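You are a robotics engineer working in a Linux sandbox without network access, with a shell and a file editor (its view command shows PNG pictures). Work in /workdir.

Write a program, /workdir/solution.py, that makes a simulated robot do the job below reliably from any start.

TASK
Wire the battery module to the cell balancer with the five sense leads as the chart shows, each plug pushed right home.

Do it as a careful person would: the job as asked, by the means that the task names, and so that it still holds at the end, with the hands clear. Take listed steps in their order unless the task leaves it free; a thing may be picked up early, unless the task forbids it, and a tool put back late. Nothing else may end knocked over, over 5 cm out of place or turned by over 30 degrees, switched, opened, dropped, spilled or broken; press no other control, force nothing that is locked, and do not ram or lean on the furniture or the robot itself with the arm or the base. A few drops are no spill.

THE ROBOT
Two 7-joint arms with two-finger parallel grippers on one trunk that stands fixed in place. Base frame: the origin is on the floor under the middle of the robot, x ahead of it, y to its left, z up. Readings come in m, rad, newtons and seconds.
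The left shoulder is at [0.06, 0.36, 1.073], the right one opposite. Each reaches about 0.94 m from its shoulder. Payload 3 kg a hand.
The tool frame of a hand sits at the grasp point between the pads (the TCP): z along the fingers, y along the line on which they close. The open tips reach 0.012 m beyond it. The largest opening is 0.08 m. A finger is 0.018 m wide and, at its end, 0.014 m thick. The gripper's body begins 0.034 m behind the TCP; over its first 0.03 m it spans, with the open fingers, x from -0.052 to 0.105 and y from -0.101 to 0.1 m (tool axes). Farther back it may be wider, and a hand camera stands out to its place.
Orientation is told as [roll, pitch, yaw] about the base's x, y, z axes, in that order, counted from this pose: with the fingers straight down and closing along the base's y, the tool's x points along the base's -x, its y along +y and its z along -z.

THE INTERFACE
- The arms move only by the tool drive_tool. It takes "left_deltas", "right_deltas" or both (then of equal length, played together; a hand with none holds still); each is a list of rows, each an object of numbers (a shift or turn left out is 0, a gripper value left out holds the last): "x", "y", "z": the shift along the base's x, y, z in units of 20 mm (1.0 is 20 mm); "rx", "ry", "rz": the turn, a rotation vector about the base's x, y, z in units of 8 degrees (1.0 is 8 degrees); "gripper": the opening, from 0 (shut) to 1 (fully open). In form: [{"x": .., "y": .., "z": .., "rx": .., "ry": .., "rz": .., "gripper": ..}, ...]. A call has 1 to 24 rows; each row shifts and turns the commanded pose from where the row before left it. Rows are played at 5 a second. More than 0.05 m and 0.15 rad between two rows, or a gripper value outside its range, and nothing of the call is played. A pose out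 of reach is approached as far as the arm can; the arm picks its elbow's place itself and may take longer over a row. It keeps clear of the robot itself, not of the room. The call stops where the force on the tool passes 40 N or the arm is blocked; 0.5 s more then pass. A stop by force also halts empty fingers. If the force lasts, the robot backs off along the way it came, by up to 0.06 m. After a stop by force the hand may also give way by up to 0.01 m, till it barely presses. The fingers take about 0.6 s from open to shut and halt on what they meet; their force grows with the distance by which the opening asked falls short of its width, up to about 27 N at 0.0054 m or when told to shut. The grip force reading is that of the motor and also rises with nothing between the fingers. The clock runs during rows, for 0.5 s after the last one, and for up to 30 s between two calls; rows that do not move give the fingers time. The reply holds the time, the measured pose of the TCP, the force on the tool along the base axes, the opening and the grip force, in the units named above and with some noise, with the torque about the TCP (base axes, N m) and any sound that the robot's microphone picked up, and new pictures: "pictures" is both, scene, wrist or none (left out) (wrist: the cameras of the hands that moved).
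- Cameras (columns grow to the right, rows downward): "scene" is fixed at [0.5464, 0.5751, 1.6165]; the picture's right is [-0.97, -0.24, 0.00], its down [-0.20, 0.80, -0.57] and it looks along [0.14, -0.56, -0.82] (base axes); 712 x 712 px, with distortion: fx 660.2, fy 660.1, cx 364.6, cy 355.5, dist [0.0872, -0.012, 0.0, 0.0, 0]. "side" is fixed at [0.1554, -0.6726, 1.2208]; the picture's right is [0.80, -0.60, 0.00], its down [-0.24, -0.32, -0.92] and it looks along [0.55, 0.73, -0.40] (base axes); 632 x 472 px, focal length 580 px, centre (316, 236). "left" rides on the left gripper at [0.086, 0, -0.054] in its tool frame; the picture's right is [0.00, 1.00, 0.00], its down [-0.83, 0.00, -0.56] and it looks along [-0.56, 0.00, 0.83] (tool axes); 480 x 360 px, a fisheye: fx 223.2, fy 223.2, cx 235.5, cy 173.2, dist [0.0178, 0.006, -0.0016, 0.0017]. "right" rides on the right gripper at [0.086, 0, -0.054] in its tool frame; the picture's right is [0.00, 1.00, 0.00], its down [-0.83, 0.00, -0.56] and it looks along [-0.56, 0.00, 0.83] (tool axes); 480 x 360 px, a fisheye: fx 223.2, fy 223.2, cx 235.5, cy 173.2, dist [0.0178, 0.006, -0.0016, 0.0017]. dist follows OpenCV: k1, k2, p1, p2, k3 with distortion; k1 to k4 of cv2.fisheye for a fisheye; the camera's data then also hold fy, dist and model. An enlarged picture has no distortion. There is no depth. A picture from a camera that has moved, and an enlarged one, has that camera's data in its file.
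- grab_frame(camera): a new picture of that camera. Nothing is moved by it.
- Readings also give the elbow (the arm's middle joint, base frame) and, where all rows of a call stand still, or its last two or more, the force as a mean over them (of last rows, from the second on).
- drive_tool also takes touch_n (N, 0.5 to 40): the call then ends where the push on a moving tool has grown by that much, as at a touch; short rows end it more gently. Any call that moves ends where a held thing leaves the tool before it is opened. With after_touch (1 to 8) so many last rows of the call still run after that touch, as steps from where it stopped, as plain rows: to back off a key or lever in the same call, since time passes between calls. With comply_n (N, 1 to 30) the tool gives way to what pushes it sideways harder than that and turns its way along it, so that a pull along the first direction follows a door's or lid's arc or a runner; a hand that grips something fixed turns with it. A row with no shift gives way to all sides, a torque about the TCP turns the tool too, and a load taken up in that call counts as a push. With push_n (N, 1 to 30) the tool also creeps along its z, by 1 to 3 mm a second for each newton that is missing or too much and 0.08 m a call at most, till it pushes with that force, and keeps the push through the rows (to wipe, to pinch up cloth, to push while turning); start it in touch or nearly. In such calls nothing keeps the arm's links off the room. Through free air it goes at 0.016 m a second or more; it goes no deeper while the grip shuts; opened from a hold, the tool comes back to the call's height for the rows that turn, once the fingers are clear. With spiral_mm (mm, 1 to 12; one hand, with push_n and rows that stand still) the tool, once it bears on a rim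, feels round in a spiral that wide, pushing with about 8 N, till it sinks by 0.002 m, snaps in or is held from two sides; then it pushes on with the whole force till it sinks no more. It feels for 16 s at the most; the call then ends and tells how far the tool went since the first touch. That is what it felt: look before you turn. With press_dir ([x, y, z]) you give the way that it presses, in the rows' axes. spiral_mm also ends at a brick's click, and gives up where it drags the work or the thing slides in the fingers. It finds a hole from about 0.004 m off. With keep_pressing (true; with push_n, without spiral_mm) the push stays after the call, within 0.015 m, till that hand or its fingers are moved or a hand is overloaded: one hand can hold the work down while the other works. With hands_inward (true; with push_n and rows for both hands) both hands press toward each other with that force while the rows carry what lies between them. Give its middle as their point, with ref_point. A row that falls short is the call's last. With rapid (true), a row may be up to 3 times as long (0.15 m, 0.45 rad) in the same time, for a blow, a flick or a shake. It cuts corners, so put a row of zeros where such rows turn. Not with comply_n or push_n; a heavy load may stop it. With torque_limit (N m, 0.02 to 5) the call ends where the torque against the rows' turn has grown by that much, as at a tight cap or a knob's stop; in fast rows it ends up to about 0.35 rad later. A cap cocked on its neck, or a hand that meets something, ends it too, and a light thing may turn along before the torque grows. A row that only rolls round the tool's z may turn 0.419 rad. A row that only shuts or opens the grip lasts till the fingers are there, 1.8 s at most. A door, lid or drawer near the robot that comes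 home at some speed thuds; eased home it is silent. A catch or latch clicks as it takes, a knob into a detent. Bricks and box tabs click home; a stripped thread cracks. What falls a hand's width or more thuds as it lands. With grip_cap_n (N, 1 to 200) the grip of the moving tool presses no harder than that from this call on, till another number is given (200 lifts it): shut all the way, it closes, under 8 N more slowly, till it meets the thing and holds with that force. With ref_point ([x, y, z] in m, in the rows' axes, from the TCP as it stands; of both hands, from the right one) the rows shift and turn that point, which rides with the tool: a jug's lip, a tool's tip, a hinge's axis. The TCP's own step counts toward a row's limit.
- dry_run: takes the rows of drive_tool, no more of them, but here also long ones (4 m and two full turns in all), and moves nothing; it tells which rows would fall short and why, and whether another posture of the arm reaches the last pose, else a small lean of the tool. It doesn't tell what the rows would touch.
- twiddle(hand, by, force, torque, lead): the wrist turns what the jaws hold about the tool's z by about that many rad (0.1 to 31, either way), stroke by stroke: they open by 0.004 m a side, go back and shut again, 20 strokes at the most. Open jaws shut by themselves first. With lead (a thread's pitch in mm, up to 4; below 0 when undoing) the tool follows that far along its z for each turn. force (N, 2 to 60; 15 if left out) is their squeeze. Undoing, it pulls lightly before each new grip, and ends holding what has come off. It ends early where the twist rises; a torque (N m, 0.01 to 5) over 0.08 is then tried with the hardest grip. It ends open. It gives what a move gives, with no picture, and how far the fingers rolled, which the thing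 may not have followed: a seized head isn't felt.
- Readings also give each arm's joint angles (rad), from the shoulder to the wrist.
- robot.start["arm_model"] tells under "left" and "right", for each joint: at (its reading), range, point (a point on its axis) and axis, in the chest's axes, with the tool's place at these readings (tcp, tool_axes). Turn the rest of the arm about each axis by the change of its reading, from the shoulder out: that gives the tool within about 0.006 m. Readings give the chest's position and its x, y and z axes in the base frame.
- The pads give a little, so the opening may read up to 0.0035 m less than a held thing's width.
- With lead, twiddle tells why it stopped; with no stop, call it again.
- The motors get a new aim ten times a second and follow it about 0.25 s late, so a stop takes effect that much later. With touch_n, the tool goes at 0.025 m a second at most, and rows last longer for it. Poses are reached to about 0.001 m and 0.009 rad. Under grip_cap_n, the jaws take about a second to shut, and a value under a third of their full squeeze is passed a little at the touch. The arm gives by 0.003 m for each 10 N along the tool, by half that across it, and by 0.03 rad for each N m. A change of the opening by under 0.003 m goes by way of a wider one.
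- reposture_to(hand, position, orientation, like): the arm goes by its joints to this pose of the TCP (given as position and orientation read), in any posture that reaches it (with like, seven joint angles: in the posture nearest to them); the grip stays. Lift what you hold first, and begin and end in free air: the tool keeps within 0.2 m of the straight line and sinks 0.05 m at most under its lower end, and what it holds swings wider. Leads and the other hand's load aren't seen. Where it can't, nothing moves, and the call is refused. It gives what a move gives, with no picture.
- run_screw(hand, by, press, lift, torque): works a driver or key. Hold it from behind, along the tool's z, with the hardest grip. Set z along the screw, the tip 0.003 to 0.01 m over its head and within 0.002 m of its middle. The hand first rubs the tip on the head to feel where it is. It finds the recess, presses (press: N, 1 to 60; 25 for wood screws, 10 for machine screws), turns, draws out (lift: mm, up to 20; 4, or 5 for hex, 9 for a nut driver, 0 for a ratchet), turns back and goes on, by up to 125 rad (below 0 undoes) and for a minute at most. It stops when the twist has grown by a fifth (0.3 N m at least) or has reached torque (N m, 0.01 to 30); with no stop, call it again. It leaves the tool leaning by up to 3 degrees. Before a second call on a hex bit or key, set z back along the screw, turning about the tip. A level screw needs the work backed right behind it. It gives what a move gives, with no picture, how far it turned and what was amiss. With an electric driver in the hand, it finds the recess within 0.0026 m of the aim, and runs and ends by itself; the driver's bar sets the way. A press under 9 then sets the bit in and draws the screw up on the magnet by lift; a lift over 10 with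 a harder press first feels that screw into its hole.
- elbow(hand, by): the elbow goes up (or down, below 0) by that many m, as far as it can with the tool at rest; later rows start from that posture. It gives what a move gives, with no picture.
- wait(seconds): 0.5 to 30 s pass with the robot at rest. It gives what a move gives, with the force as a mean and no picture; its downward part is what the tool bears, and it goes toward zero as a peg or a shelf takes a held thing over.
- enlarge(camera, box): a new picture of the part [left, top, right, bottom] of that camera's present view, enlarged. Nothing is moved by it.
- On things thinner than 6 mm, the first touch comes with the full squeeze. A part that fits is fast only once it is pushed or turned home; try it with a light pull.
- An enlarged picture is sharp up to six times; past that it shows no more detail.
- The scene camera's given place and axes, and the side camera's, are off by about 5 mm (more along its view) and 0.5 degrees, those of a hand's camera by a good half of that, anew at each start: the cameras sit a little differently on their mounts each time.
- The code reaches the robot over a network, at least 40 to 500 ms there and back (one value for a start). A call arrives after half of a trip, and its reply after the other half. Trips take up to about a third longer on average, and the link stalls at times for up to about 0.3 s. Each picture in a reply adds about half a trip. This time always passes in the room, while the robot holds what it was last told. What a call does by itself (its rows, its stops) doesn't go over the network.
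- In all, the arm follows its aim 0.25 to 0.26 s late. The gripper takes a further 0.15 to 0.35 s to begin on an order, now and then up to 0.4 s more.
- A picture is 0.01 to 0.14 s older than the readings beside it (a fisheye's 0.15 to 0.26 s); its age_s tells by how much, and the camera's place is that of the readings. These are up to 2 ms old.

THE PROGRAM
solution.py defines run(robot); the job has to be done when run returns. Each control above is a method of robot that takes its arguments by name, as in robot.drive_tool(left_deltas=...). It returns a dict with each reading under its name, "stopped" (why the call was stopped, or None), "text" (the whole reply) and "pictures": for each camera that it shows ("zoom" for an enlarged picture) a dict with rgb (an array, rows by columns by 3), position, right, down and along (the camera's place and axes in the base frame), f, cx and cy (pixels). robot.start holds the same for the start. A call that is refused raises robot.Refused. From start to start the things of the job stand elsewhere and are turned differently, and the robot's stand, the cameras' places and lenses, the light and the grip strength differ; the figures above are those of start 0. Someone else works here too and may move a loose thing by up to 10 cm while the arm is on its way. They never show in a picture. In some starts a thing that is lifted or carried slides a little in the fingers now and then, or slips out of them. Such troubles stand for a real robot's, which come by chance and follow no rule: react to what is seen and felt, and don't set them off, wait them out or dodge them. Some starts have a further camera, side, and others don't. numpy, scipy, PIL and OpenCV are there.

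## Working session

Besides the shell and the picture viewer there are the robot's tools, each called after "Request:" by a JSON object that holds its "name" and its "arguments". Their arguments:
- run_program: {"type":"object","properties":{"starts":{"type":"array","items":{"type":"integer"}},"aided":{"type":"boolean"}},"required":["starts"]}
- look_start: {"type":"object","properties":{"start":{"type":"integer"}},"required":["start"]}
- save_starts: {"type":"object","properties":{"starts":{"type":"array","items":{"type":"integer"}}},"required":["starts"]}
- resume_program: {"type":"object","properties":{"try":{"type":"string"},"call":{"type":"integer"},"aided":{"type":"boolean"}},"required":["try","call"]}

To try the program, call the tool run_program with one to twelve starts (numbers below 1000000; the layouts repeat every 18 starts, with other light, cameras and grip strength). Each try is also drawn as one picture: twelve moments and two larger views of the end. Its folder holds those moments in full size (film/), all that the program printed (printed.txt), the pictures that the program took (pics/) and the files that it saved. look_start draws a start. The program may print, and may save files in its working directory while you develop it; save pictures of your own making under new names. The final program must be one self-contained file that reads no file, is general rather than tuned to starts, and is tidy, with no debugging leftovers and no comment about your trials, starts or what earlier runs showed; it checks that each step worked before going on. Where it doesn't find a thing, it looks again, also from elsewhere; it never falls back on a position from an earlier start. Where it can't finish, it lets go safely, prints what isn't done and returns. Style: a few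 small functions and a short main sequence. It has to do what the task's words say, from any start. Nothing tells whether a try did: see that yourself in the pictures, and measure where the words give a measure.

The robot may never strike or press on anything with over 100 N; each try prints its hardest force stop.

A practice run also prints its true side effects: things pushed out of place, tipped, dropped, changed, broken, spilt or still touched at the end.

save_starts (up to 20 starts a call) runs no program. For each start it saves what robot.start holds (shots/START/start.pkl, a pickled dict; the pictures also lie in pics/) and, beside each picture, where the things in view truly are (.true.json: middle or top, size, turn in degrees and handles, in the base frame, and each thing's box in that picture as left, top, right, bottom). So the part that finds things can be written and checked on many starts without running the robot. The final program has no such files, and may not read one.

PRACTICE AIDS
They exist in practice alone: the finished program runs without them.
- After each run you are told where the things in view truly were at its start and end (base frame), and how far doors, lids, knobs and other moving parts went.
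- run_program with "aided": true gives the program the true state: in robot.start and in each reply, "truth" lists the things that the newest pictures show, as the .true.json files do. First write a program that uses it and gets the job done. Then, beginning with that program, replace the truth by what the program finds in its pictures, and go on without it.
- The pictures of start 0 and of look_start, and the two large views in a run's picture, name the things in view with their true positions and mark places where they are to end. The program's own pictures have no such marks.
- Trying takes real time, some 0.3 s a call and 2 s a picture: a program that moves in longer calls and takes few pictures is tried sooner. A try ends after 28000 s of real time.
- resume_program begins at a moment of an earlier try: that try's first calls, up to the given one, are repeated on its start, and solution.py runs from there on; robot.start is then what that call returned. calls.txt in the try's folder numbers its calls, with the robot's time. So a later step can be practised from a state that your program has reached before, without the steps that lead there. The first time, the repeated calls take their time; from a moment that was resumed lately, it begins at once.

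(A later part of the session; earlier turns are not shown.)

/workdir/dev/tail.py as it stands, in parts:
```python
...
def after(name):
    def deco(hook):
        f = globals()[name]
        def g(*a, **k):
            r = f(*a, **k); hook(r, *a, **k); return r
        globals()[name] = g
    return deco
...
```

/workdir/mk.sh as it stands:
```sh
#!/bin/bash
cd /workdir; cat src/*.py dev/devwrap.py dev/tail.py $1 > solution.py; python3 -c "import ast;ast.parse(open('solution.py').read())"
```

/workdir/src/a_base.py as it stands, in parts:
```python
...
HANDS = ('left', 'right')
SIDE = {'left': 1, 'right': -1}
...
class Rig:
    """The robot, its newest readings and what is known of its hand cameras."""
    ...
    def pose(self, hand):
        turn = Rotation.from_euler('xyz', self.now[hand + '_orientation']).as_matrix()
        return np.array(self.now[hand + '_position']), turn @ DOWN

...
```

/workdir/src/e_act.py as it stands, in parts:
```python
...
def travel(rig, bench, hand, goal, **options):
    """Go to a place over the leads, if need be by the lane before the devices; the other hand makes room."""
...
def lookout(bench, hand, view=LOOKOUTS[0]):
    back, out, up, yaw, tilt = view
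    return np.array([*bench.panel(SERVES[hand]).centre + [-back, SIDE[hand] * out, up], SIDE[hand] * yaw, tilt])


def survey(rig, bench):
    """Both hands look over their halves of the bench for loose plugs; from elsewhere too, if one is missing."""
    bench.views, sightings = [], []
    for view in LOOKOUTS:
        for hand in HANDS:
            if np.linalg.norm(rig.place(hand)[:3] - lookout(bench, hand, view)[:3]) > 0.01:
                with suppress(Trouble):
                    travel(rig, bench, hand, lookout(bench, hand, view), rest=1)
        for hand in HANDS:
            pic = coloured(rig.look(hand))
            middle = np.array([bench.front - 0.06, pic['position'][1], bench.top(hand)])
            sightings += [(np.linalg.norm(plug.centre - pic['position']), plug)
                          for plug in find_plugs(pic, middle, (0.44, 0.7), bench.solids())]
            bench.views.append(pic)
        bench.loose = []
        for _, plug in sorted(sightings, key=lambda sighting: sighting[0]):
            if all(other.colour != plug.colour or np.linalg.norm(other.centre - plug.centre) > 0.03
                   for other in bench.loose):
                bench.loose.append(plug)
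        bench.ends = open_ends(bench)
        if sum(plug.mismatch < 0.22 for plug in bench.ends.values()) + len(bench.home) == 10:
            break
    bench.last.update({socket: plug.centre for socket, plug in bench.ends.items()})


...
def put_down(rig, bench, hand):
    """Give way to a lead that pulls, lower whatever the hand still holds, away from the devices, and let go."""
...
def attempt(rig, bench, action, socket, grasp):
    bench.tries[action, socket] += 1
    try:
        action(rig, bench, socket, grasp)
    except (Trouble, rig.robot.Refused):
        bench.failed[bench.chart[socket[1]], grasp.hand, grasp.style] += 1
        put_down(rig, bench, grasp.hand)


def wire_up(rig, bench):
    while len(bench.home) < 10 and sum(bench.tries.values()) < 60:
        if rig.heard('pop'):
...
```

```bash
cd /workdir && cat src/a_base.py src/d_plan.py
```

```text
"""Wire the battery module to the cell balancer with the five sense leads.

A hand's place is written [x, y, z, yaw, tilt], angles in degrees. At yaw 0 the hand faces along +x
with its camera behind it; tilt swings the fingers from straight down toward the way it faces.
"""
import re
from collections import Counter
from contextlib import suppress
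from dataclasses import dataclass, field, replace
from functools import lru_cache
from itertools import product

import cv2
import numpy as np
from scipy import ndimage, optimize
from scipy.spatial.transform import Rotation

COLOURS = ('black', 'white', 'yellow', 'blue', 'red')
HANDS = ('left', 'right')
SIDE = {'left': 1, 'right': -1}
OTHER = {'left': 'right', 'right': 'left'}
SERVES = {'left': 'module', 'right': 'balancer'}
SERVED_BY = {device: hand for hand, device in SERVES.items()}
LABEL = {'module': 'B', 'balancer': 'IN '}
UP = np.array([0.0, 0.0, 1.0])
DOWN = np.diag([-1.0, 1.0, -1.0])
CUBE = np.array([[x, y, z] for x in (-.5, .5) for y in (-.5, .5) for z in (-.5, .5)])

# Sizes of the parts (m)
PITCH, RING, SOCKET_HEIGHT = 0.040, 0.009, 0.050
BODY = np.array([0.030, 0.012, 0.014])     # a plug's body: length, width, height
PIN, ROUND, LEAD = 0.014, 0.0015, 0.545
SLEEVE = np.array([[x, r * np.cos(a), r * np.sin(a)] for x, r in ((-0.015, 0.0026), (-0.024, 0.0013))
                   for a in np.arange(6) * np.pi / 3])
MAT = np.array([0.78, 1.0, 0.77])          # the bench mat's colour in neutral light
SHAPES = {                                 # boxes round each device, from its middle socket (x leads into it)
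    'module': [((0, -0.11, -0.05), (0.03, 0.11, 0.035)), ((0.03, -0.157, -0.05), (0.21, 0.157, 0.18)),
               ((0.02, -0.16, -0.05), (0.21, 0.16, -0.04)), ((0.09, -0.19, -0.05), (0.15, 0.19, -0.045))],
    'balancer': [((0, -0.11, -0.05), (0.14, 0.11, 0.035)), ((0.02, -0.08, 0), (0.14, 0.08, 0.05)),
                 ((0.04, -0.135, -0.05), (0.1, 0.135, -0.045))]}

# The grasp
TILT = 18.0
BEHIND = 0.005                             # the TCP takes the body this far behind its middle
TIP_GAP = 0.0045                           # fingertips stop above leads that lie on the bench
OPENING = 0.022
STRAIGHT, ASKEW = 0.0145, 0.042            # the most that the opening reads with a plug held so
TWISTS = (0, 15, -15, 28, -28)             # the shutting fingers turn a plug straight by this much
PLUGGING = [(twist, TILT, -BEHIND) for twist in TWISTS]
CARRYING = PLUGGING + [(turn + twist, tilt, shift) for twist in TWISTS for shift in (0.004, 0.011)
                       for turn, tilt in ((0, 0), (0, -20), (0, -32), (180, 18), (180, 27), (0, -42))]
CARRYING += [(turn + twist, tilt, shift) for tilt in (18, 26) for twist in (52, -52, 62, -62)    # by two corners
             for turn, shift in ((0, -0.004), (180, 0.004))]

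# The robot. A view is a hand's place from a middle socket: back, outward, up, yaw outward, tilt.
PANEL_VIEWS = ((0.1, 0.07, 0.095, -35, 18), (0.1, -0.035, 0.095, 25, 18), (0.09, 0.03, 0.19, 0, -3))
LOOKOUTS = ((0.18, 0.1, 0.14, 0, 10), (0.08, 0.02, 0.2, 0, -14), (0.15, 0.24, 0.15, -25, 0))
SHOULDER = np.array([0.06, 0.36, 1.073])
HAND_BOXES = [((-0.028, -0.101, -0.11), (0.028, 0.101, -0.034)), ((-0.052, -0.02, -0.08), (-0.028, 0.02, -0.04)),
              ((0.03, -0.014, -0.068), (0.1, 0.014, -0.04)), ((-0.05, -0.05, -0.22), (0.05, 0.05, -0.11))]


class Trouble(Exception):
    """A step that did not work."""


def heading(yaw):
    return np.array([np.cos(np.radians(yaw)), np.sin(np.radians(yaw)), 0.0])


def frame(yaw, rise=0.0):
    """Axes (as columns) of a thing that points along yaw, its nose raised by rise."""
    (c, s, _), (level, up, _) = heading(yaw), heading(rise)
    return np.array([[c * level, -s, -c * up], [s * level, c, -s * up], [up, 0, level]])


def wrap(angle):
    return (angle + 180) % 360 - 180


@dataclass
class Solid:
    """An upright box between two corners, which are given from an origin and along a yaw."""
    origin: np.ndarray
    yaw: float
    low: tuple
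    high: tuple

    def local(self, points):
        return (points - self.origin) @ frame(self.yaw)

    def distance(self, points):
        beyond = np.maximum(self.low - self.local(points), self.local(points) - self.high)
        return np.linalg.norm(beyond.clip(0), axis=-1) + beyond.max(-1).clip(max=0)

    def hides(self, eye, points, pad=0.003):
        eye, rays = self.local(eye), self.local(points) - self.local(eye) + 1e-12
        near, far = (np.subtract(self.low, pad) - eye) / rays, (np.add(self.high, pad) - eye) / rays
        return np.minimum(near, far).max(-1).clip(0) < np.maximum(near, far).min(-1).clip(max=1)


# ---------------------------------------------------------------- cameras

def project(pic, points):
    """Pixels at which points of the base frame appear."""
    x, y, z = np.moveaxis((points - pic['position']) @ pic['axes'], -1, 0)
    if pic.get('model') == 'fisheye':
        r = np.hypot(x, y) + 1e-12
        t = np.arctan2(r, z)
        scale = t * np.polyval([*pic['dist'][::-1], 1], t * t) / r
    else:
        scale = 1 / np.maximum(z, 1e-3)
    return np.stack([pic['cx'] + pic['f'] * x * scale, pic['cy'] + pic.get('fy', pic['f']) * y * scale], -1)


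def sample(pic, image, points, border=cv2.BORDER_CONSTANT):
    """Values of an image at the pixels where the points appear (by default 0 outside it)."""
    uv = project(pic, points).astype(np.float32)
    flat = cv2.remap(image, uv.reshape(len(uv), -1, 2), None, cv2.INTER_LINEAR, borderMode=border)
    return flat.reshape(uv.shape[:-1] + image.shape[2:])


def remounted(pic, error):
    """The picture's camera, put right by a mounting error (shift and turn in its own axes)."""
    return {**pic, 'position': pic['position'] + pic['axes'] @ error[:3],
            'axes': pic['axes'] @ Rotation.from_rotvec(error[3:]).as_matrix()}


def with_axes(pic):
    return {**pic, 'axes': np.column_stack([pic['right'], pic['down'], pic['along']])}


# ---------------------------------------------------------------- the robot

class Rig:
    """The robot, its newest readings and what is known of its hand cameras."""

    def __init__(self, robot):
        self.robot, self.now, self.sounds = robot, robot.start, set()
        self.error = {hand: np.zeros(6) for hand in HANDS}
        self.aim = {hand: self.pose(hand) for hand in HANDS}
        self.mount = {}
        for hand in HANDS:
            pic, (position, axes) = with_axes(robot.start['pictures'][hand]), self.pose(hand)
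            self.mount[hand] = {**pic, 'position': (pic['position'] - position) @ axes, 'axes': axes.T @ pic['axes']}

    def pose(self, hand):
        turn = Rotation.from_euler('xyz', self.now[hand + '_orientation']).as_matrix()
        return np.array(self.now[hand + '_position']), turn @ DOWN

    def place(self, hand):
        position, axes = self.pose(hand)
        yaw, _, pitch = Rotation.from_matrix(axes @ DOWN).as_euler('ZXY', degrees=True)
        return np.array([*position, yaw, -pitch])

    def width(self, hand):
        return self.now[hand + '_gripper_width']

    def holds_plug(self, hand, widest=STRAIGHT):
        return self.now[hand + '_gripper_force'] > 12 and 0.009 < self.width(hand) < widest

    def heard(self, sound):
        """Whether there was such a sound since this was last asked."""
        heard, self.sounds = sound in self.sounds, self.sounds - {sound}
        return heard

    def drive(self, rows, **options):
        self.now = self.robot.drive_tool(**{hand + '_deltas': r for hand, r in rows.items()}, **options)
        self.sounds.update(*(re.findall('[a-z]+', line) for line in re.findall('heard:(.*)', self.now['text'])))
        if self.now['stopped'] or 'push_n' in options:
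            self.aim.update({hand: self.pose(hand) for hand in rows})
        return self.now['stopped']

    def rows(self, hand, route, step):
        """Rows that take the hand from where it is through the places of the route."""
        (position, axes), start, rows = self.aim[hand], self.place(hand), []
        for goal in np.array(route, float):
            way = goal - start
            if rows and not way.any():
                continue
            count = int(np.ceil(max(np.linalg.norm(way[:3]) / step, np.linalg.norm(way[3:]) / 8.2, 1)))
            for at in np.linspace(start, goal, count + 1)[1:]:
                new = frame(*at[3:]) @ DOWN
                shift, turn = at[:3] - position, Rotation.from_matrix(new @ axes.T).as_rotvec(degrees=True)
                parts = int(max(np.linalg.norm(shift) / 0.0495, np.linalg.norm(turn) / 8.55)) + 1
                row = np.r_[shift / 0.02, turn / 8] / parts
                rows += [dict(zip(('x', 'y', 'z', 'rx', 'ry', 'rz'), row.tolist())) for _ in range(parts)]
                position, axes = at[:3], new
            start = goal
        self.aim[hand] = position, axes
        return rows

    def move(self, routes, opening=None, step=0.03, rest=0, **options):
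        """Play a route for each hand named, then rest for some rows. Returns why it stopped, or None."""
        rows = {hand: self.rows(hand, route, step) for hand, route in routes.items()}
        count = max(map(len, rows.values())) + rest
        for own in rows.values():
            own += [{} for _ in range(count - len(own))]
            if opening is not None:
                own[0]['gripper'] = opening / 0.08
        for first in range(0, count, 24):
            stopped = self.drive({hand: own[first:first + 24] for hand, own in rows.items()}, **options)
            if stopped:
                return stopped
        for hand in routes:
            if np.linalg.norm(self.aim[hand][0] - self.pose(hand)[0]) > 0.004:
                self.aim[hand] = self.pose(hand)
        return None

    def go(self, hand, *route, **options):
        """Move one hand through free air and make sure that it got there."""
        stopped = self.move({hand: route}, **options)
        miss = self.place(hand) - route[-1]
        if stopped or np.linalg.norm(miss[:3]) > 0.015 or max(abs(wrap(miss[3:]))) > 4:
            raise Trouble(f'the {hand} hand did not reach its place ({stopped})')

    def settle(self, hand, place):
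        """Close what is left of the way to a place."""
        for _ in range(2):
            miss = self.place(hand) - place
            if np.linalg.norm(miss[:3]) > 0.0012 or max(abs(wrap(miss[3:]))) > 1:
                self.aim[hand] = self.pose(hand)
                self.go(hand, place, rest=1)

    def grip(self, hand, opening, **options):
        self.drive({hand: [{'gripper': opening / 0.08}]}, **options)

    def look(self, hand, points=None, margin=0.0):
        """A picture by the hand's camera; with points, one enlarged round them by a margin (m)."""
        if points is None:
            pic = self.robot.grab_frame(camera=hand)['pictures'][hand]
        else:
            (position, axes), mount = self.pose(hand), self.mount[hand]
            camera = remounted({**mount, 'position': position + axes @ mount['position'],
                                'axes': axes @ mount['axes']}, self.error[hand])
            uv = project(camera, np.reshape(points, (-1, 3)))
            pad = margin * camera['f'] / np.linalg.norm(np.reshape(points, (-1, 3))[0] - camera['position'])
            size = np.array(mount['rgb'].shape[1::-1])
            low = np.clip(uv.min(0) - pad, 0, size - 40)
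            high = np.clip(uv.max(0) + pad, low + 40, size)
            pic = self.robot.enlarge(camera=hand, box=[int(v) for v in (*low, *high)])['pictures']['zoom']
        return remounted(with_axes(pic), self.error[hand])


# ---------------------------------------------------------------- what is known of the bench

@dataclass
class Bench:
    """Each hand measures the panels that it serves, for each arm has small errors of its own."""
    panels: dict = field(default_factory=dict)      # (hand, device): Panel
    chart: list = field(default_factory=list)       # the colour for each socket number
    home: set = field(default_factory=set)          # (device, number) of the plugs that are in
    loose: list = field(default_factory=list)       # the plugs that were seen lying about
    ends: dict = field(default_factory=dict)        # (device, number): the loose plug meant for it
    last: dict = field(default_factory=dict)        # (device, number): where that plug was last seen
    covered: set = field(default_factory=set)       # (device, number) of the plugs seen under another lead
    views: list = field(default_factory=list)
    tries: Counter = field(default_factory=Counter)     # (action, socket): how often it was begun
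    failed: Counter = field(default_factory=Counter)    # (colour, hand, style of grasp): how often it failed

    def panel(self, device, hand=None):
        return self.panels.get((hand, device)) or self.panels[SERVED_BY[device], device]

    def top(self, hand):
        return self.panel(SERVES[hand]).centre[2] - SOCKET_HEIGHT

    @property
    def front(self):
        """The x of the panels' faces."""
        return min(self.panel(device).sockets[:, 0].min() for device in SHAPES)

    @property
    def middle(self):
        """The y halfway between the devices."""
        return np.mean([self.panel(device).centre[1] for device in SHAPES])

    @property
    def devices(self):
        return [Solid(self.panel(d).centre, self.panel(d).yaw, *box) for d in SHAPES for box in SHAPES[d]]

    def solids(self, columns=False):
        """The devices and the plugs that are in; as columns, these also fill the room under them."""
        low, high = (-0.043, -0.007, -0.05 if columns else -0.007), (0, 0.007, 0.007)
        return self.devices + [Solid(self.panel(d).socket(n), self.panel(d).yaw, low, high) for d, n in self.home]

    def shows(self, name, points):
        """How far each point on the bench was seen to have a lead's colour, or to be bare mat (0 to 1)."""
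        return np.max([sample(pic, pic['maps'][name], points) for pic in self.views], 0)


# ---------------------------------------------------------------- planning

@dataclass
class Grasp:
    """A hand's place at a plug, and how far the hand is turned from the plug."""
    hand: str
    place: np.ndarray
    opening: float
    turn: float
    style: tuple


@lru_cache
def hand_points(opening):
    """Points on the fingers and on the rest of the hand, in the tool's axes."""
    def skin(low, high, step):
        grid = np.stack(np.meshgrid(*(np.linspace(a, b, int((b - a) / step) + 2) for a, b in zip(low, high))), -1)
        return grid[((grid == low) | (grid == high)).any(-1)]

    finger = np.vstack([skin((-0.009, 0, -0.006), (0.009, 0.014, 0.012), 0.004),
                        skin((-0.01, 0, -0.034), (0.01, 0.024, -0.006), 0.008)]) + [0, opening / 2, 0]
    return np.vstack([finger, finger * [1, -1, 1], *(skin(*box, 0.012) for box in HAND_BOXES)])


def clearance(place, opening, solids):
    points = place[:3] + hand_points(opening) @ (frame(*place[3:]) @ DOWN).T
    return min((solid.distance(points).min() for solid in solids), default=1.0)


def in_reach(hand, place, spare=0.01):
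    """Whether the arm gets there without being stretched straight or winding its wrist to the stop."""
    fingers = frame(*place[3:]) @ -UP
    arm = place[:3] - 0.21 * fingers - SHOULDER * [1, SIDE[hand], 1]
    along = arm @ fingers
    stretch = np.hypot(np.linalg.norm(arm - along * fingers) - 0.088, along)
    wrist = SIDE[hand] * (place[3] - np.degrees(np.arctan2(arm[1], arm[0])))
    return stretch < 0.72 - spare and -170 < wrist < 143 - place[4] / 2


def usual_hold(place, roll=0):
    """The plug as it should lie in the fingers of a hand at that place."""
    at_tcp = Plug('', place[:3], place[3], place[4] - TILT, roll)
    return replace(at_tcp, centre=at_tcp.at([BEHIND, 0, BODY[2] / 2 - grasp_height(TILT)]))


def socket_place(panel, number, gap, hold=None):
    """The hand's place with the plug's pin on the socket's axis and its body this far from the panel.

    hold is a place of the hand and the plug as it was seen in the fingers there.
    """
    place, plug = hold or (np.zeros(5), usual_hold(np.zeros(5)))
    tilt = np.clip(place[4] - plug.rise, 9, 26)
    pin = (plug.at([BODY[0] / 2 + PIN, 0, 0]) - place[:3]) @ frame(*place[3:])
    tcp = panel.socket(number) - (gap - PIN) * heading(panel.yaw) - frame(panel.yaw, tilt) @ pin
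    return np.array([*tcp, panel.yaw, tilt])


def grasp_height(tilt):
    """The TCP's height over the bench when the fingertips leave their gap."""
    return TIP_GAP + np.array([0.012, 0.009]) @ abs(heading(tilt)[:2])


def grasps(bench, plug, hand, styles):
    """The ways, of those styles (twist, tilt, shift), in which the hand can come down on the plug."""
    fixed = bench.solids(columns=True)
    others = [Solid(other.centre, other.yaw, (-0.026, -0.006, -0.05), (0.024, 0.006, 0.007))
              for other in bench.loose if 0.011 < np.linalg.norm(other.centre - plug.centre) < 0.15]
    width = max(BODY[1:] @ abs(heading(plug.roll)[:2]), BODY[1])
    for style in sorted(styles, key=lambda style: bench.failed[plug.colour, hand, style]):
        twist, tilt, shift = style
        turn = 180 * round(twist / 180)
        level, askew, _ = abs(heading(twist - turn))
        cornerwise = askew > 0.6
        opening = round(min((width + 0.024 * askew) / level + 0.01, 0.05), 3)
        yaw = plug.yaw + twist
        tcp = plug.at([shift, 0, grasp_height(tilt) - BODY[2] / 2])
        tcp += np.tan(np.radians(tilt)) * 0.01 * (heading(plug.yaw + turn) - heading(yaw))
        tilt = np.clip(tilt + np.clip(plug.rise, -10, 10) * heading(twist)[0], -42, 28)
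        height = max(tcp[2] - 0.003, bench.top(hand) + grasp_height(tilt)) - 0.002 * cornerwise
        place = np.array([*tcp[:2], height, wrap(yaw), tilt])
        if (in_reach(hand, place) and clearance(place, opening, fixed) > 0.004
                and clearance(place, opening, others) > 0):
            yield Grasp(hand, place, opening, twist, style)


def hands_for(bench, device, number):
    """The hands that can work at a socket."""
    return [hand for hand in (SERVED_BY[device], OTHER[SERVED_BY[device]]) if (hand, device) in bench.panels
            and in_reach(hand, socket_place(bench.panel(device), number, 0), 0.025)]


def direct_grasp(bench, plug, socket):
    """A grasp from which the plug can go straight into its socket, or None."""
    return next((grasp for hand in hands_for(bench, *socket) for grasp in grasps(bench, plug, hand, PLUGGING)), None)


def seated_grasp(bench, socket):
    """The grasp of a plug that is in its socket."""
    hand = hands_for(bench, *socket)[0]
    return Grasp(hand, socket_place(bench.panel(socket[0], hand), socket[1], 0.002), OPENING + 0.002, 0, PLUGGING[0])


def any_grasp(bench, plug):
    """A grasp that is good for carrying, or None."""
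    hands = sorted(HANDS, key=lambda hand: -SIDE[hand] * plug.centre[1])
    return next((grasp for hand in hands for grasp in grasps(bench, plug, hand, CARRYING)), None)


def open_ends(bench):
    """The loose plug meant for each empty socket, as far as it has been seen."""
    ends = {}
    for number, colour in enumerate(bench.chart):
        empty = [(device, number) for device in SHAPES if (device, number) not in bench.home]
        plugs = sorted((plug for plug in bench.loose if plug.colour == colour), key=lambda plug: plug.mismatch)
        plugs = sorted(plugs[:len(empty)], key=lambda plug: -plug.centre[1])
        if len(plugs) == 1 and plugs[0].centre[1] < bench.middle:
            empty.reverse()
        ends.update(zip(empty, plugs))
    return ends


def mate(socket):
    """The socket for the other end of the lead."""
    return SERVES[OTHER[SERVED_BY[socket[0]]]], socket[1]


def far_end(bench, socket):
    """Where the other end of a socket's lead is. One that was never seen is taken to lie under its socket."""
    device, number = mate(socket)
    at = bench.panel(device).socket(number)
    if (device, number) in bench.home:
        return at - [0.06, 0, 0]
    return bench.last.get((device, number), at - [0.015, 0, SOCKET_HEIGHT])


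def lies_across(bench, socket, other):
    """Whether the lead from one socket is seen on both sides of another one, close before their panel."""
    pic = bench.views[HANDS.index(SERVED_BY[other[0]])]
    strips = np.array([[[-0.004, y, z / 1000] for z in range(-16, 14)] for y in (-0.013, 0.013)])
    share = sample(pic, pic['maps'][bench.chart[socket[1]]], bench.panel(other[0]).socket(other[1]) + strips)
    return socket[0] == other[0] and min(share.max(1) - np.median(share, 1)) > 0.6


def distance_to_line(point, a, b):
    share = np.clip((point - a)[:2] @ (b - a)[:2] / ((b - a)[:2] @ (b - a)[:2] + 1e-9), 0, 1)
    return np.linalg.norm((a + share * (b - a) - point)[:2])


def free_spot(bench, socket, grasp, anchor, tug=0.0):
    """A place for the hand at which the held plug comes to lie on bare mat, ready to be plugged in, with its
    lead stretched out from the anchor (which is drawn along by tug) and not across other plugs."""
    hand, (_, tilt, shift), spots = grasp.hand, grasp.style, []
    span, longest = (0.4, 0.45) if mate(socket) in bench.home else (LEAD - 0.01 + tug, LEAD + 0.15)
    patch = np.stack(np.mgrid[-0.04:0.031:0.005, -0.03:0.031:0.004, 0:1], -1).reshape(-1, 3) * [1, 1, 0]
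    weight = np.exp(-(patch[:, 0] / 0.025) ** 2 - (patch[:, 1] / 0.015) ** 2)
    for out, aside, turn in product(np.arange(0.124, 0.21, 0.008), np.arange(0.2, longest, 0.015), (0, 20, 40)):
        centre = np.array([bench.front - out, anchor[1] + SIDE[SERVED_BY[socket[0]]] * aside, bench.top(hand)])
        chord = np.degrees(np.arctan2(*(centre - anchor)[1::-1]))
        plug = Plug('', centre + BODY[2] / 2 * UP, np.sign(chord) * (min(abs(chord), 95) - turn))
        place = np.array([*plug.at([shift, 0, grasp_height(tilt) - BODY[2] / 2]), wrap(plug.yaw + grasp.turn), tilt])
        if in_reach(hand, place):
            clutter = 1 - np.average(bench.shows('mat', plug.at(patch - BODY[2] / 2 * UP)), weights=weight)
            off_bench = 1 - bench.shows('mat', centre - [0.05, 0, 0] + patch * [0.1, 2, 0]).max()
            crowding = sum(max(0, 0.06 - np.linalg.norm(other.centre - centre))
                           + max(0, 0.02 - distance_to_line(other.centre, centre, anchor)) for other in bench.loose)
            slack = span - np.linalg.norm(centre - anchor)
            cost = 3 * clutter + 2 * off_bench + 30 * crowding + max(15 * slack, -8 * slack) + turn / 80
            spots.append((cost, plug, place))
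    hands = hands_for(bench, *socket)
    for _, plug, place in sorted(spots, key=lambda spot: spot[0]):
        if (clearance(place, OPENING, bench.solids()) > 0.005 and any(
                in_reach(hand, again.place, 0.025) for hand in hands for again in grasps(bench, plug, hand, PLUGGING[:1]))):
            return place
    raise Trouble('there is no place to lay the plug')


def haul_route(bench, grasp, far):
    """Places, high over the bench, that draw the far plug away from the devices; and where it then lies."""
    side, goal = np.sign(grasp.place[1] - far[1]), min(bench.front - (0.14 if bench.home else 0.1), far[0] - 0.03)
    for span in np.arange(0.22, 0.45, 0.03):
        end, x = far[:2].copy(), bench.front - 0.22
        tcp = np.array([x, end[1] + side * np.sqrt(max(span ** 2 - (end[0] - x) ** 2, 0))])
        route = [tcp.copy()]
        while end[0] > goal:
            tcp[1] += side * 0.005
            end = tcp + (end - tcp) * min(1, span / np.linalg.norm(end - tcp))
        height = bench.top(grasp.hand) + np.sqrt((LEAD - 0.03) ** 2 - span ** 2)
        route = [np.array([*at, height, wrap(side * 70 + grasp.turn), min(grasp.place[4], 0)]) for at in route + [tcp]]
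        if all(in_reach(grasp.hand, place, 0.025) for place in route):
            return route, np.array([*end, far[2]])
    raise Trouble('the lead cannot be drawn out')


def hoist_place(bench, hand):
    """A place at which the whole lead hangs free over the bench, and where its far plug then comes down."""
    for aside in np.arange(-0.1, 0.3, 0.02):
        foot = np.array([bench.front - 0.15, bench.middle + SIDE[hand] * aside, bench.top(hand)])
        place = np.array([*foot + [0.03, 0, LEAD + 0.05], 0, 50])
        if in_reach(hand, place, 0.025):
            return place, foot
    raise Trouble('the lead cannot be lifted clear')
```

```bash
cd /workdir && python3 - <<'E'
import re
p='src/a_base.py'; s=open(p).read()
s=s.replace('''    def grip(self, hand, opening, **options):
''','''    def reposture(self, hand):
        """Give the arm the posture that it began with; the hand ends where it is."""
        self.now = self.robot.reposture_to(hand=hand, position=self.now[hand + '_position'],
                                           orientation=self.now[hand + '_orientation'],
                                           like=self.robot.start[hand + '_joint angles'])
        self.aim[hand] = self.pose(hand)

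    def grip(self, hand, opening, **options):
''')
open(p,'w').write(s)
p='src/e_act.py'; s=open(p).read()
s=s.replace('''def survey(rig, bench):
    """Both hands look over their halves of the bench for loose plugs; from elsewhere too, if one is missing."""
    bench.views, sightings = [], []
''','''def unwind(rig, bench):
    """An arm whose shoulder has wound far round takes a new posture, high over the bench."""
    for hand in HANDS:
        if np.abs(rig.now[hand + '_joint angles'])[[0, 2]].mean() > 1.4:
            with suppress(Trouble, rig.robot.Refused):
                travel(rig, bench, hand, lookout(bench, hand) + [-0.09, 0, 0.14, 0, 0])
                rig.reposture(hand)


def survey(rig, bench):
    """Both hands look over their halves of the bench for loose plugs; from elsewhere too, if one is missing."""
    bench.views, sightings = [], []
''')
s=s.replace('''        put_down(rig, bench, grasp.hand)


def wire_up''','''        put_down(rig, bench, grasp.hand)
    unwind(rig, bench)


def wire_up''')
open(p,'w').write(s)
E
cat dev/devwrap.py dev/tail.py; ls runs | tail -20; grep -n "joint" runs/029_start346/printed.txt | tail -5
```

```text
import pickle, time
class Spy:
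    """Development only: logs every call and keeps the pictures."""
    def __init__(s, robot):
        s._r = robot; s.start = robot.start; s.Refused = robot.Refused; s.n = 0; s.tag = ''; s.truth = None; s.last = robot.start
        s.count = Counter(); s.log = open('log.txt', 'w')
    def note(s, *a):
        s.log.write(' '.join(str(x) for x in a) + '\n'); s.log.flush()
    def __getattr__(s, name):
        f = getattr(s._r, name)
        def call(**kw):
            r = f(**kw); s.n += 1
            if 'left_position' in r: s.last = r
            if r.get('pictures'): s.truth = r.get('truth')
            if r.get('pictures'):
                pickle.dump((r, s.last), open(f'p{s.n:03d}.pkl', 'wb')); s.note(s.n, name, kw.get('camera'), kw.get('box'))
            elif 'left_position' in r:
                hs = [h for h in HANDS if h + '_deltas' in kw] or HANDS
                extra = [l for l in r['text'].split('\n') if not l.startswith(('left', 'right', 'chest', 'time_s'))]
                for h in hs:
                    o = np.degrees(r[h + '_orientation']).round(1)
                    s.note(s.n, r['time_s'], name[:5], h[0], len(kw.get(h + '_deltas', [])), r[h + '_position'], o.tolist(), 'F', r[h + '_contact_force'], 'w', r[h + '_gripper_width'], 'q', np.round(r[h + '_joint angles'], 1).tolist(), *extra)
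            else: s.note(s.n, name, r['text'].replace('\n', ' | '))
            return r
        return call
np.set_printoptions(precision=4, suppress=True, linewidth=200)
np.set_printoptions(precision=4, suppress=True, linewidth=200)
_run = run
def NOTE(*a): SPY.note('#', *(f'{x.colour}{(x.centre*1e3).round(1)} y{x.yaw:.1f} p{x.rise:.1f} r{x.roll:.0f} c{x.cover:.2f} m{x.mismatch:.2f}' if isinstance(x, Plug) else x for x in a))
def after(name):
    def deco(hook):
        f = globals()[name]
        def g(*a, **k):
            r = f(*a, **k); hook(r, *a, **k); return r
        globals()[name] = g
    return deco
@after('best_fit')
def _(r, *a, **k): NOTE('fit', r)
@after('pin_down')
def _(r, pics, plug, *a):
    NOTE('guess', plug)
    if SPY.truth: SPY.note('# true', [(x['centre'], x['yaw'], x.get('tilt')) for x in SPY.truth if 'plug' in x['name'] and plug.colour in x['name'] and np.linalg.norm(x['centre'] - plug.centre) < 0.1])
@after('held_plug')
def _(seen, pic, usual):
    t = [(x['centre'], x.get('tilt')) for x in SPY.truth or [] if 'plug' in x['name'] and np.linalg.norm(x['centre'] - usual.centre) < 0.03]
    NOTE('held seen', ((seen.centre - usual.centre) @ frame(usual.yaw, usual.rise) * 1e3).round(1), round(seen.rise - usual.rise, 1),
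         'true', [(((c - usual.at([0.002, 0, 0])) @ frame(usual.yaw, usual.rise) * 1e3).round(1), round(k - 90 - usual.rise, 1)) for c, k in t])
@after('measure_panels')
def _(r, rig, bench, devices):
    for hand, device in devices.items(): NOTE(hand, device, bench.panels[hand, device], rig.error[hand] * 1e3, int(r))
@after('haul_route')
def _(r, *a): NOTE('haul', *r)
@after('insert')
def _(r, rig, hand, panel, number, hold): NOTE('depth', (rig.place(hand) - socket_place(panel, number, 0, hold)) * [1e3, 1e3, 1e3, 1, 1], r)
@after('gaps')
def _(r, *a): NOTE('gaps', {s[0][0] + str(s[1]): round(float(g) * 1e3, 1) for s, g in sorted(r.items())})
@after('press_again')
def _(r, rig, bench, s, g): NOTE('PRESSED', s, s in bench.home); SPY.count['press'] += 1
@after('next_step')
def _(r, bench):
    out = []
    for s, p in bench.ends.items():
        d = direct_grasp(bench, p, s)
        out.append(f'{s[0][0]}{s[1]}({1e3 * (bench.front - p.centre[0]):.0f},{1e3 * (p.centre[1] - bench.panel(s[0]).socket(s[1])[1]):.0f},{p.yaw:.0f}){d.style[0] if d else "c" if any_grasp(bench, p) else "X"}{"h" * (not d and bool(near_devices(bench, p)))}{"" if p.cover < 0.02 else f"/{p.cover:.2f}"}')
    NOTE('ends', *out)
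    if r: NOTE('STEP', r[1], r[0].__name__, r[2].hand, r[2].style); SPY.count[r[0].__name__] += 1
def _init(self, *a): Exception.__init__(self, *a); NOTE('TROUBLE', *a); SPY.count['trouble'] += 1
Trouble.__init__ = _init
def run(robot):
    global SPY
    SPY = Spy(robot)
    _run(SPY)
    print(dict(SPY.count))
@after('hoist_place')
def _(r, *a): NOTE('hoist', *r); SPY.count['hoist'] += 1
026_start354
026_start355
026_start356
026_start357
027_start351
028_start358
028_start359
028_start360
028_start362
029_start312
029_start314
029_start330
029_start344
029_start346
029_start351
030_start363
030_start365
030_start366
030_start367
030_start376
```

```bash
cd /workdir && ls runs/029_start346 | head; grep -n " l " runs/029_start346/log.txt | tail -12 | cut -c1-200
python3 - <<'E'
import glob,re,numpy as np
# how often would the unwinding trigger: shoulder winding right before each STEP's survey (after let_go)
vals=[]
for f in sorted(glob.glob('/workdir/runs/02[3-6]_*/log.txt')):
    L=open(f).read().split('\n')
    m=0
    for i,l in enumerate(L):
        g=re.search(r' ([lr]) (\d+) .* w ([\d.]+) q \[(.*?)\]',l)
        if g:
            q=np.array(eval(g.group(4)))
            m=max(m,np.abs(q)[[0,2]].mean())
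    vals.append(round(m,2))
print(sorted(vals))
E
```

```text
log.txt
p002.pkl
p003.pkl
p005.pkl
p006.pkl
p008.pkl
p009.pkl
p011.pkl
p012.pkl
p014.pkl
1101:852 1701.1 drive l 9 [0.5806, 0.2465, 0.8694] [0.1, -10.1, 44.2] F [-0.3, 0.0, 0.1] w 0.0293 q [2.5, -0.4, -2.3, 2.3, -0.8, 0.6, 1.6]
1103:854 1703.8 drive l 10 [0.6209, 0.204, 0.8398] [-0.2, -18.2, 44.5] F [-0.7, -0.3, 0.5] w 0.0293 q [2.6, -0.6, -2.3, 2.1, -1.2, 0.8, 1.9]
1107:856 1706.9 drive l 9 [0.6218, 0.2055, 0.7772] [0.2, -16.6, 42.9] F [-0.5, -1.0, 0.2] w 0.0314 q [2.6, -0.9, -2.3, 2.0, -1.4, 0.8, 2.0]
1108:857 1708.1 drive l 1 [0.622, 0.205, 0.7599] [0.2, -16.6, 42.9] F [0.2, -0.3, -0.6] w 0.0314 q [2.6, -0.9, -2.3, 2.0, -1.5, 0.8, 2.0]
1109:858 1709.3 drive l 1 [0.622, 0.2052, 0.7598] [0.2, -16.6, 42.9] F [-0.1, -0.1, 0.4] w 0.0131 q [2.6, -0.9, -2.3, 2.0, -1.5, 0.8, 2.0]
1110:859 1710.5 drive l 3 [0.6148, 0.1951, 0.8199] [0.2, -16.6, 43.0] F [-0.7, -0.2, -0.1] w 0.0131 q [2.5, -0.8, -2.2, 2.1, -1.3, 0.9, 2.0]
1111:860 1713.0 drive l 10 [0.6344, 0.2751, 0.84] [-0.1, 11.9, 0.1] F [0.3, 0.4, 0.0] w 0.0131 q [2.3, -1.0, -2.0, 1.9, -0.9, 1.2, 0.7]
1114:862 1715.1 drive l 7 [0.7263, 0.2724, 0.8033] [-0.2, -19.7, 0.4] F [-0.8, -0.1, 0.4] w 0.013 q [2.4, -1.1, -2.2, 1.8, -1.5, 0.7, 1.0]
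1115:863 1721.7 drive l 2 [0.7523, 0.2741, 0.8033] [0.8, -18.1, 0.1] F [-0.5, -0.2, -0.5] w 0.013 q [2.4, -1.1, -2.2, 1.7, -1.4, 0.8, 0.9] the left tool went since the first touch: [0.0064, -0.0001, 0
1117:864 1722.8 drive l 1 [0.7523, 0.2741, 0.8034] [0.8, -18.1, 0.1] F [0.4, 0.6, -0.6] w 0.0241 q [2.4, -1.1, -2.2, 1.7, -1.4, 0.8, 0.9]
1118:865 1723.8 drive l 2 [0.7523, 0.2741, 0.8534] [-0.2, -18.0, 0.4] F [-0.2, 0.0, 0.3] w 0.0241 q [2.4, -1.1, -2.1, 1.8, -1.4, 0.8, 0.9]
1119:866 1728.2 drive l 19 [0.5939, 0.3769, 0.9291] [0.0, -9.9, 0.0] F [0.0, 0.4, 0.5] w 0.0241 q [1.7, -0.8, -1.7, 2.3, -1.1, 0.9, 0.7]
[np.float64(0.7), np.float64(0.95), np.float64(0.95), np.float64(1.0), np.float64(1.0), np.float64(1.05), np.float64(1.05), np.float64(1.05), np.float64(1.05), np.float64(1.05), np.float64(1.05), np.float64(1.05), np.float64(1.1), np.float64(1.1), np.float64(1.1), np.float64(1.1), np.float64(1.1), np.float64(1.1), np.float64(1.1), np.float64(1.1), np.float64(1.1), np.float64(1.15), np.float64(1.15), np.float64(1.15), np.float64(1.15), np.float64(1.15), np.float64(1.15), np.float64(1.15), np.float64(1.15), np.float64(1.15), np.float64(1.15), np.float64(1.15), np.float64(1.15), np.float64(1.15), np.float64(1.15), np.float64(1.2), np.float64(1.2), np.float64(1.2), np.float64(1.2), np.float64(1.2), np.float64(1.2), np.float64(1.25), np.float64(1.3), np.float64(1.35), np.float64(1.4), np.float64(1.45), np.float64(1.45), np.float64(2.5)]
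```

```bash
cd /workdir && cat > dev/flip.py <<'E'
@after('look_at_chart')
def _(r, rig, bench):
    for hand in HANDS:
        travel(rig, bench, hand, lookout(bench, hand) + [-0.09, 0, 0.14, 0, 0])
        s = SIDE[hand]
        try:
            rig.now = rig.robot.reposture_to(hand=hand, position=rig.now[hand + '_position'], orientation=rig.now[hand + '_orientation'], like=[2.4 * s, -0.4, -2.4 * s, 2.3, -0.6 * s, 0.9, 0.5 * s])
            rig.aim[hand] = rig.pose(hand)
            print('flipped', hand, rig.now[hand + '_joint angles'])
        except rig.robot.Refused as e: print('refused', e)
_rp = Rig.reposture
def _rp2(self, hand):
    a = self.now[hand + '_joint angles']; _rp(self, hand); print('unwound', hand, a, self.now[hand + '_joint angles'], self.now['stopped'])
Rig.reposture = _rp2
E
./mk.sh dev/flip.py
```

```text
(no output)
```

Request:
{"name": "run_program", "arguments": {"starts": [346,364]}}

```text
start 346: the program ran to its end; ended at 746 s after 379 calls; force stops 0; side effects: none; picture: runs/031_start346/film.png
truly, at the start (base frame, m): black sense lead middle [0.76, 0.265, 0.742]; black plug middle [0.772, 0.537, 0.747], turned 177.0 degrees; black plug middle [0.747, -0.006, 0.747], turned 177.0 degrees; white sense lead middle [0.628, 0.211, 0.742]; white plug middle [0.622, 0.483, 0.747], turned -179.0 degrees; white plug middle [0.635, -0.061, 0.747], turned -179.0 degrees; yellow sense lead middle [0.723, 0.188, 0.742]; yellow plug middle [0.726, 0.458, 0.747], turned -179.0 degrees; yellow plug middle [0.722, -0.082, 0.747], turned 176.0 degrees; blue sense lead middle [0.704, 0.001, 0.744]; blue plug middle [0.746, 0.266, 0.747], turned -178.0 degrees; blue plug middle [0.655, -0.265, 0.747], turned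 171.0 degrees; red sense lead middle [0.696, 0.032, 0.742]; red plug middle [0.699, 0.3, 0.747], turned -178.0 degrees; red plug middle [0.701, -0.236, 0.747], turned 179.0 degrees; wiring chart middle [1.049, -0.143, 0.902], turned -74.0 degrees
truly, at the end (base frame, m): black sense lead middle [0.651, 0.229, 0.753]; black plug middle [0.76, 0.355, 0.79], turned 90.0 degrees; black plug middle [0.76, 0.055, 0.79], turned -90.0 degrees; white sense lead middle [0.637, 0.168, 0.76]; white plug middle [0.76, 0.315, 0.79], turned 90.0 degrees; white plug middle [0.76, 0.015, 0.79], turned -90.0 degrees; yellow sense lead middle [0.651, 0.104, 0.757]; yellow plug middle [0.76, 0.275, 0.79], turned 90.0 degrees; yellow plug middle [0.76, -0.025, 0.79], turned -90.0 degrees; blue sense lead middle [0.648, 0.059, 0.76]; blue plug middle [0.76, 0.235, 0.79], turned 90.0 degrees; blue plug middle [0.76, -0.065, 0.79], turned -90.0 degrees; red sense lead middle [0.668, 0.08, 0.756]; red plug middle [0.76, 0.195, 0.79], turned 90.0 degrees; red plug middle [0.76, -0.105, 0.79], turned -90.0 degrees
flipped left [1.461, -1.356, -1.112, 2.421, -1.21, 1.574, 0.813]
flipped right [-1.183, -1.428, 1.176, 2.229, 1.272, 1.623, -0.332]
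unwound left [1.264, -1.021, -1.089, 2.461, -0.988, 1.276, 0.696] [-0.023, -0.408, -0.014, 2.548, -0.003, 0.82, -0.031] None
unwound right [-1.148, -1.36, 1.194, 2.239, 1.227, 1.557, -0.314] [0.52, -0.202, -0.009, 2.344, -0.119, 0.85, 0.586] None
All five leads are plugged in.
{'shift': 4, 'haul': 2, 'plug_in': 12, 'trouble': 2}

start 364: the program ran to its end; ended at 756 s after 354 calls; force stops 0; side effects: none; picture: runs/031_start364/film.png
truly, at the start (base frame, m): black sense lead middle [0.76, 0.265, 0.742]; black plug middle [0.772, 0.537, 0.747], turned 177.0 degrees; black plug middle [0.747, -0.006, 0.747], turned 177.0 degrees; white sense lead middle [0.628, 0.211, 0.742]; white plug middle [0.622, 0.483, 0.747], turned -179.0 degrees; white plug middle [0.635, -0.061, 0.747], turned -179.0 degrees; yellow sense lead middle [0.723, 0.188, 0.742]; yellow plug middle [0.726, 0.458, 0.747], turned -179.0 degrees; yellow plug middle [0.722, -0.082, 0.747], turned 176.0 degrees; blue sense lead middle [0.704, 0.001, 0.744]; blue plug middle [0.746, 0.266, 0.747], turned -178.0 degrees; blue plug middle [0.655, -0.265, 0.747], turned 171.0 degrees; red sense lead middle [0.696, 0.032, 0.742]; red plug middle [0.699, 0.3, 0.747], turned -178.0 degrees; red plug middle [0.701, -0.236, 0.747], turned 179.0 degrees
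truly, at the end (base frame, m): black sense lead middle [0.646, 0.2, 0.762]; black plug middle [0.76, 0.355, 0.79], turned 78.0 degrees; black plug middle [0.76, 0.054, 0.79], turned -30.0 degrees; white sense lead middle [0.637, 0.165, 0.762]; white plug middle [0.76, 0.315, 0.79], turned 90.0 degrees; white plug middle [0.76, 0.015, 0.79], turned -90.0 degrees; yellow sense lead middle [0.651, 0.148, 0.756]; yellow plug middle [0.76, 0.275, 0.79], turned 90.0 degrees; yellow plug middle [0.76, -0.025, 0.79], turned -90.0 degrees; blue sense lead middle [0.641, 0.068, 0.759]; blue plug middle [0.76, 0.235, 0.79], turned 90.0 degrees; blue plug middle [0.76, -0.065, 0.79], turned -90.0 degrees; red sense lead middle [0.641, 0.051, 0.759]; red plug middle [0.76, 0.195, 0.79], turned 90.0 degrees; red plug middle [0.76, -0.105, 0.79], turned -90.0 degrees
flipped left [1.464, -1.349, -1.112, 2.423, -1.206, 1.573, 0.817]
flipped right [-1.127, -1.323, 1.201, 2.241, 1.201, 1.524, -0.3]
unwound left [1.271, -1.021, -1.091, 2.459, -0.99, 1.276, 0.7] [-0.023, -0.401, -0.007, 2.541, -0.002, 0.826, -0.021] None
unwound right [-1.126, -1.318, 1.204, 2.246, 1.196, 1.518, -0.302] [0.522, -0.206, -0.012, 2.353, -0.115, 0.845, 0.579] None
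All five leads are plugged in.
{'shift': 6, 'haul': 1, 'plug_in': 10}
```

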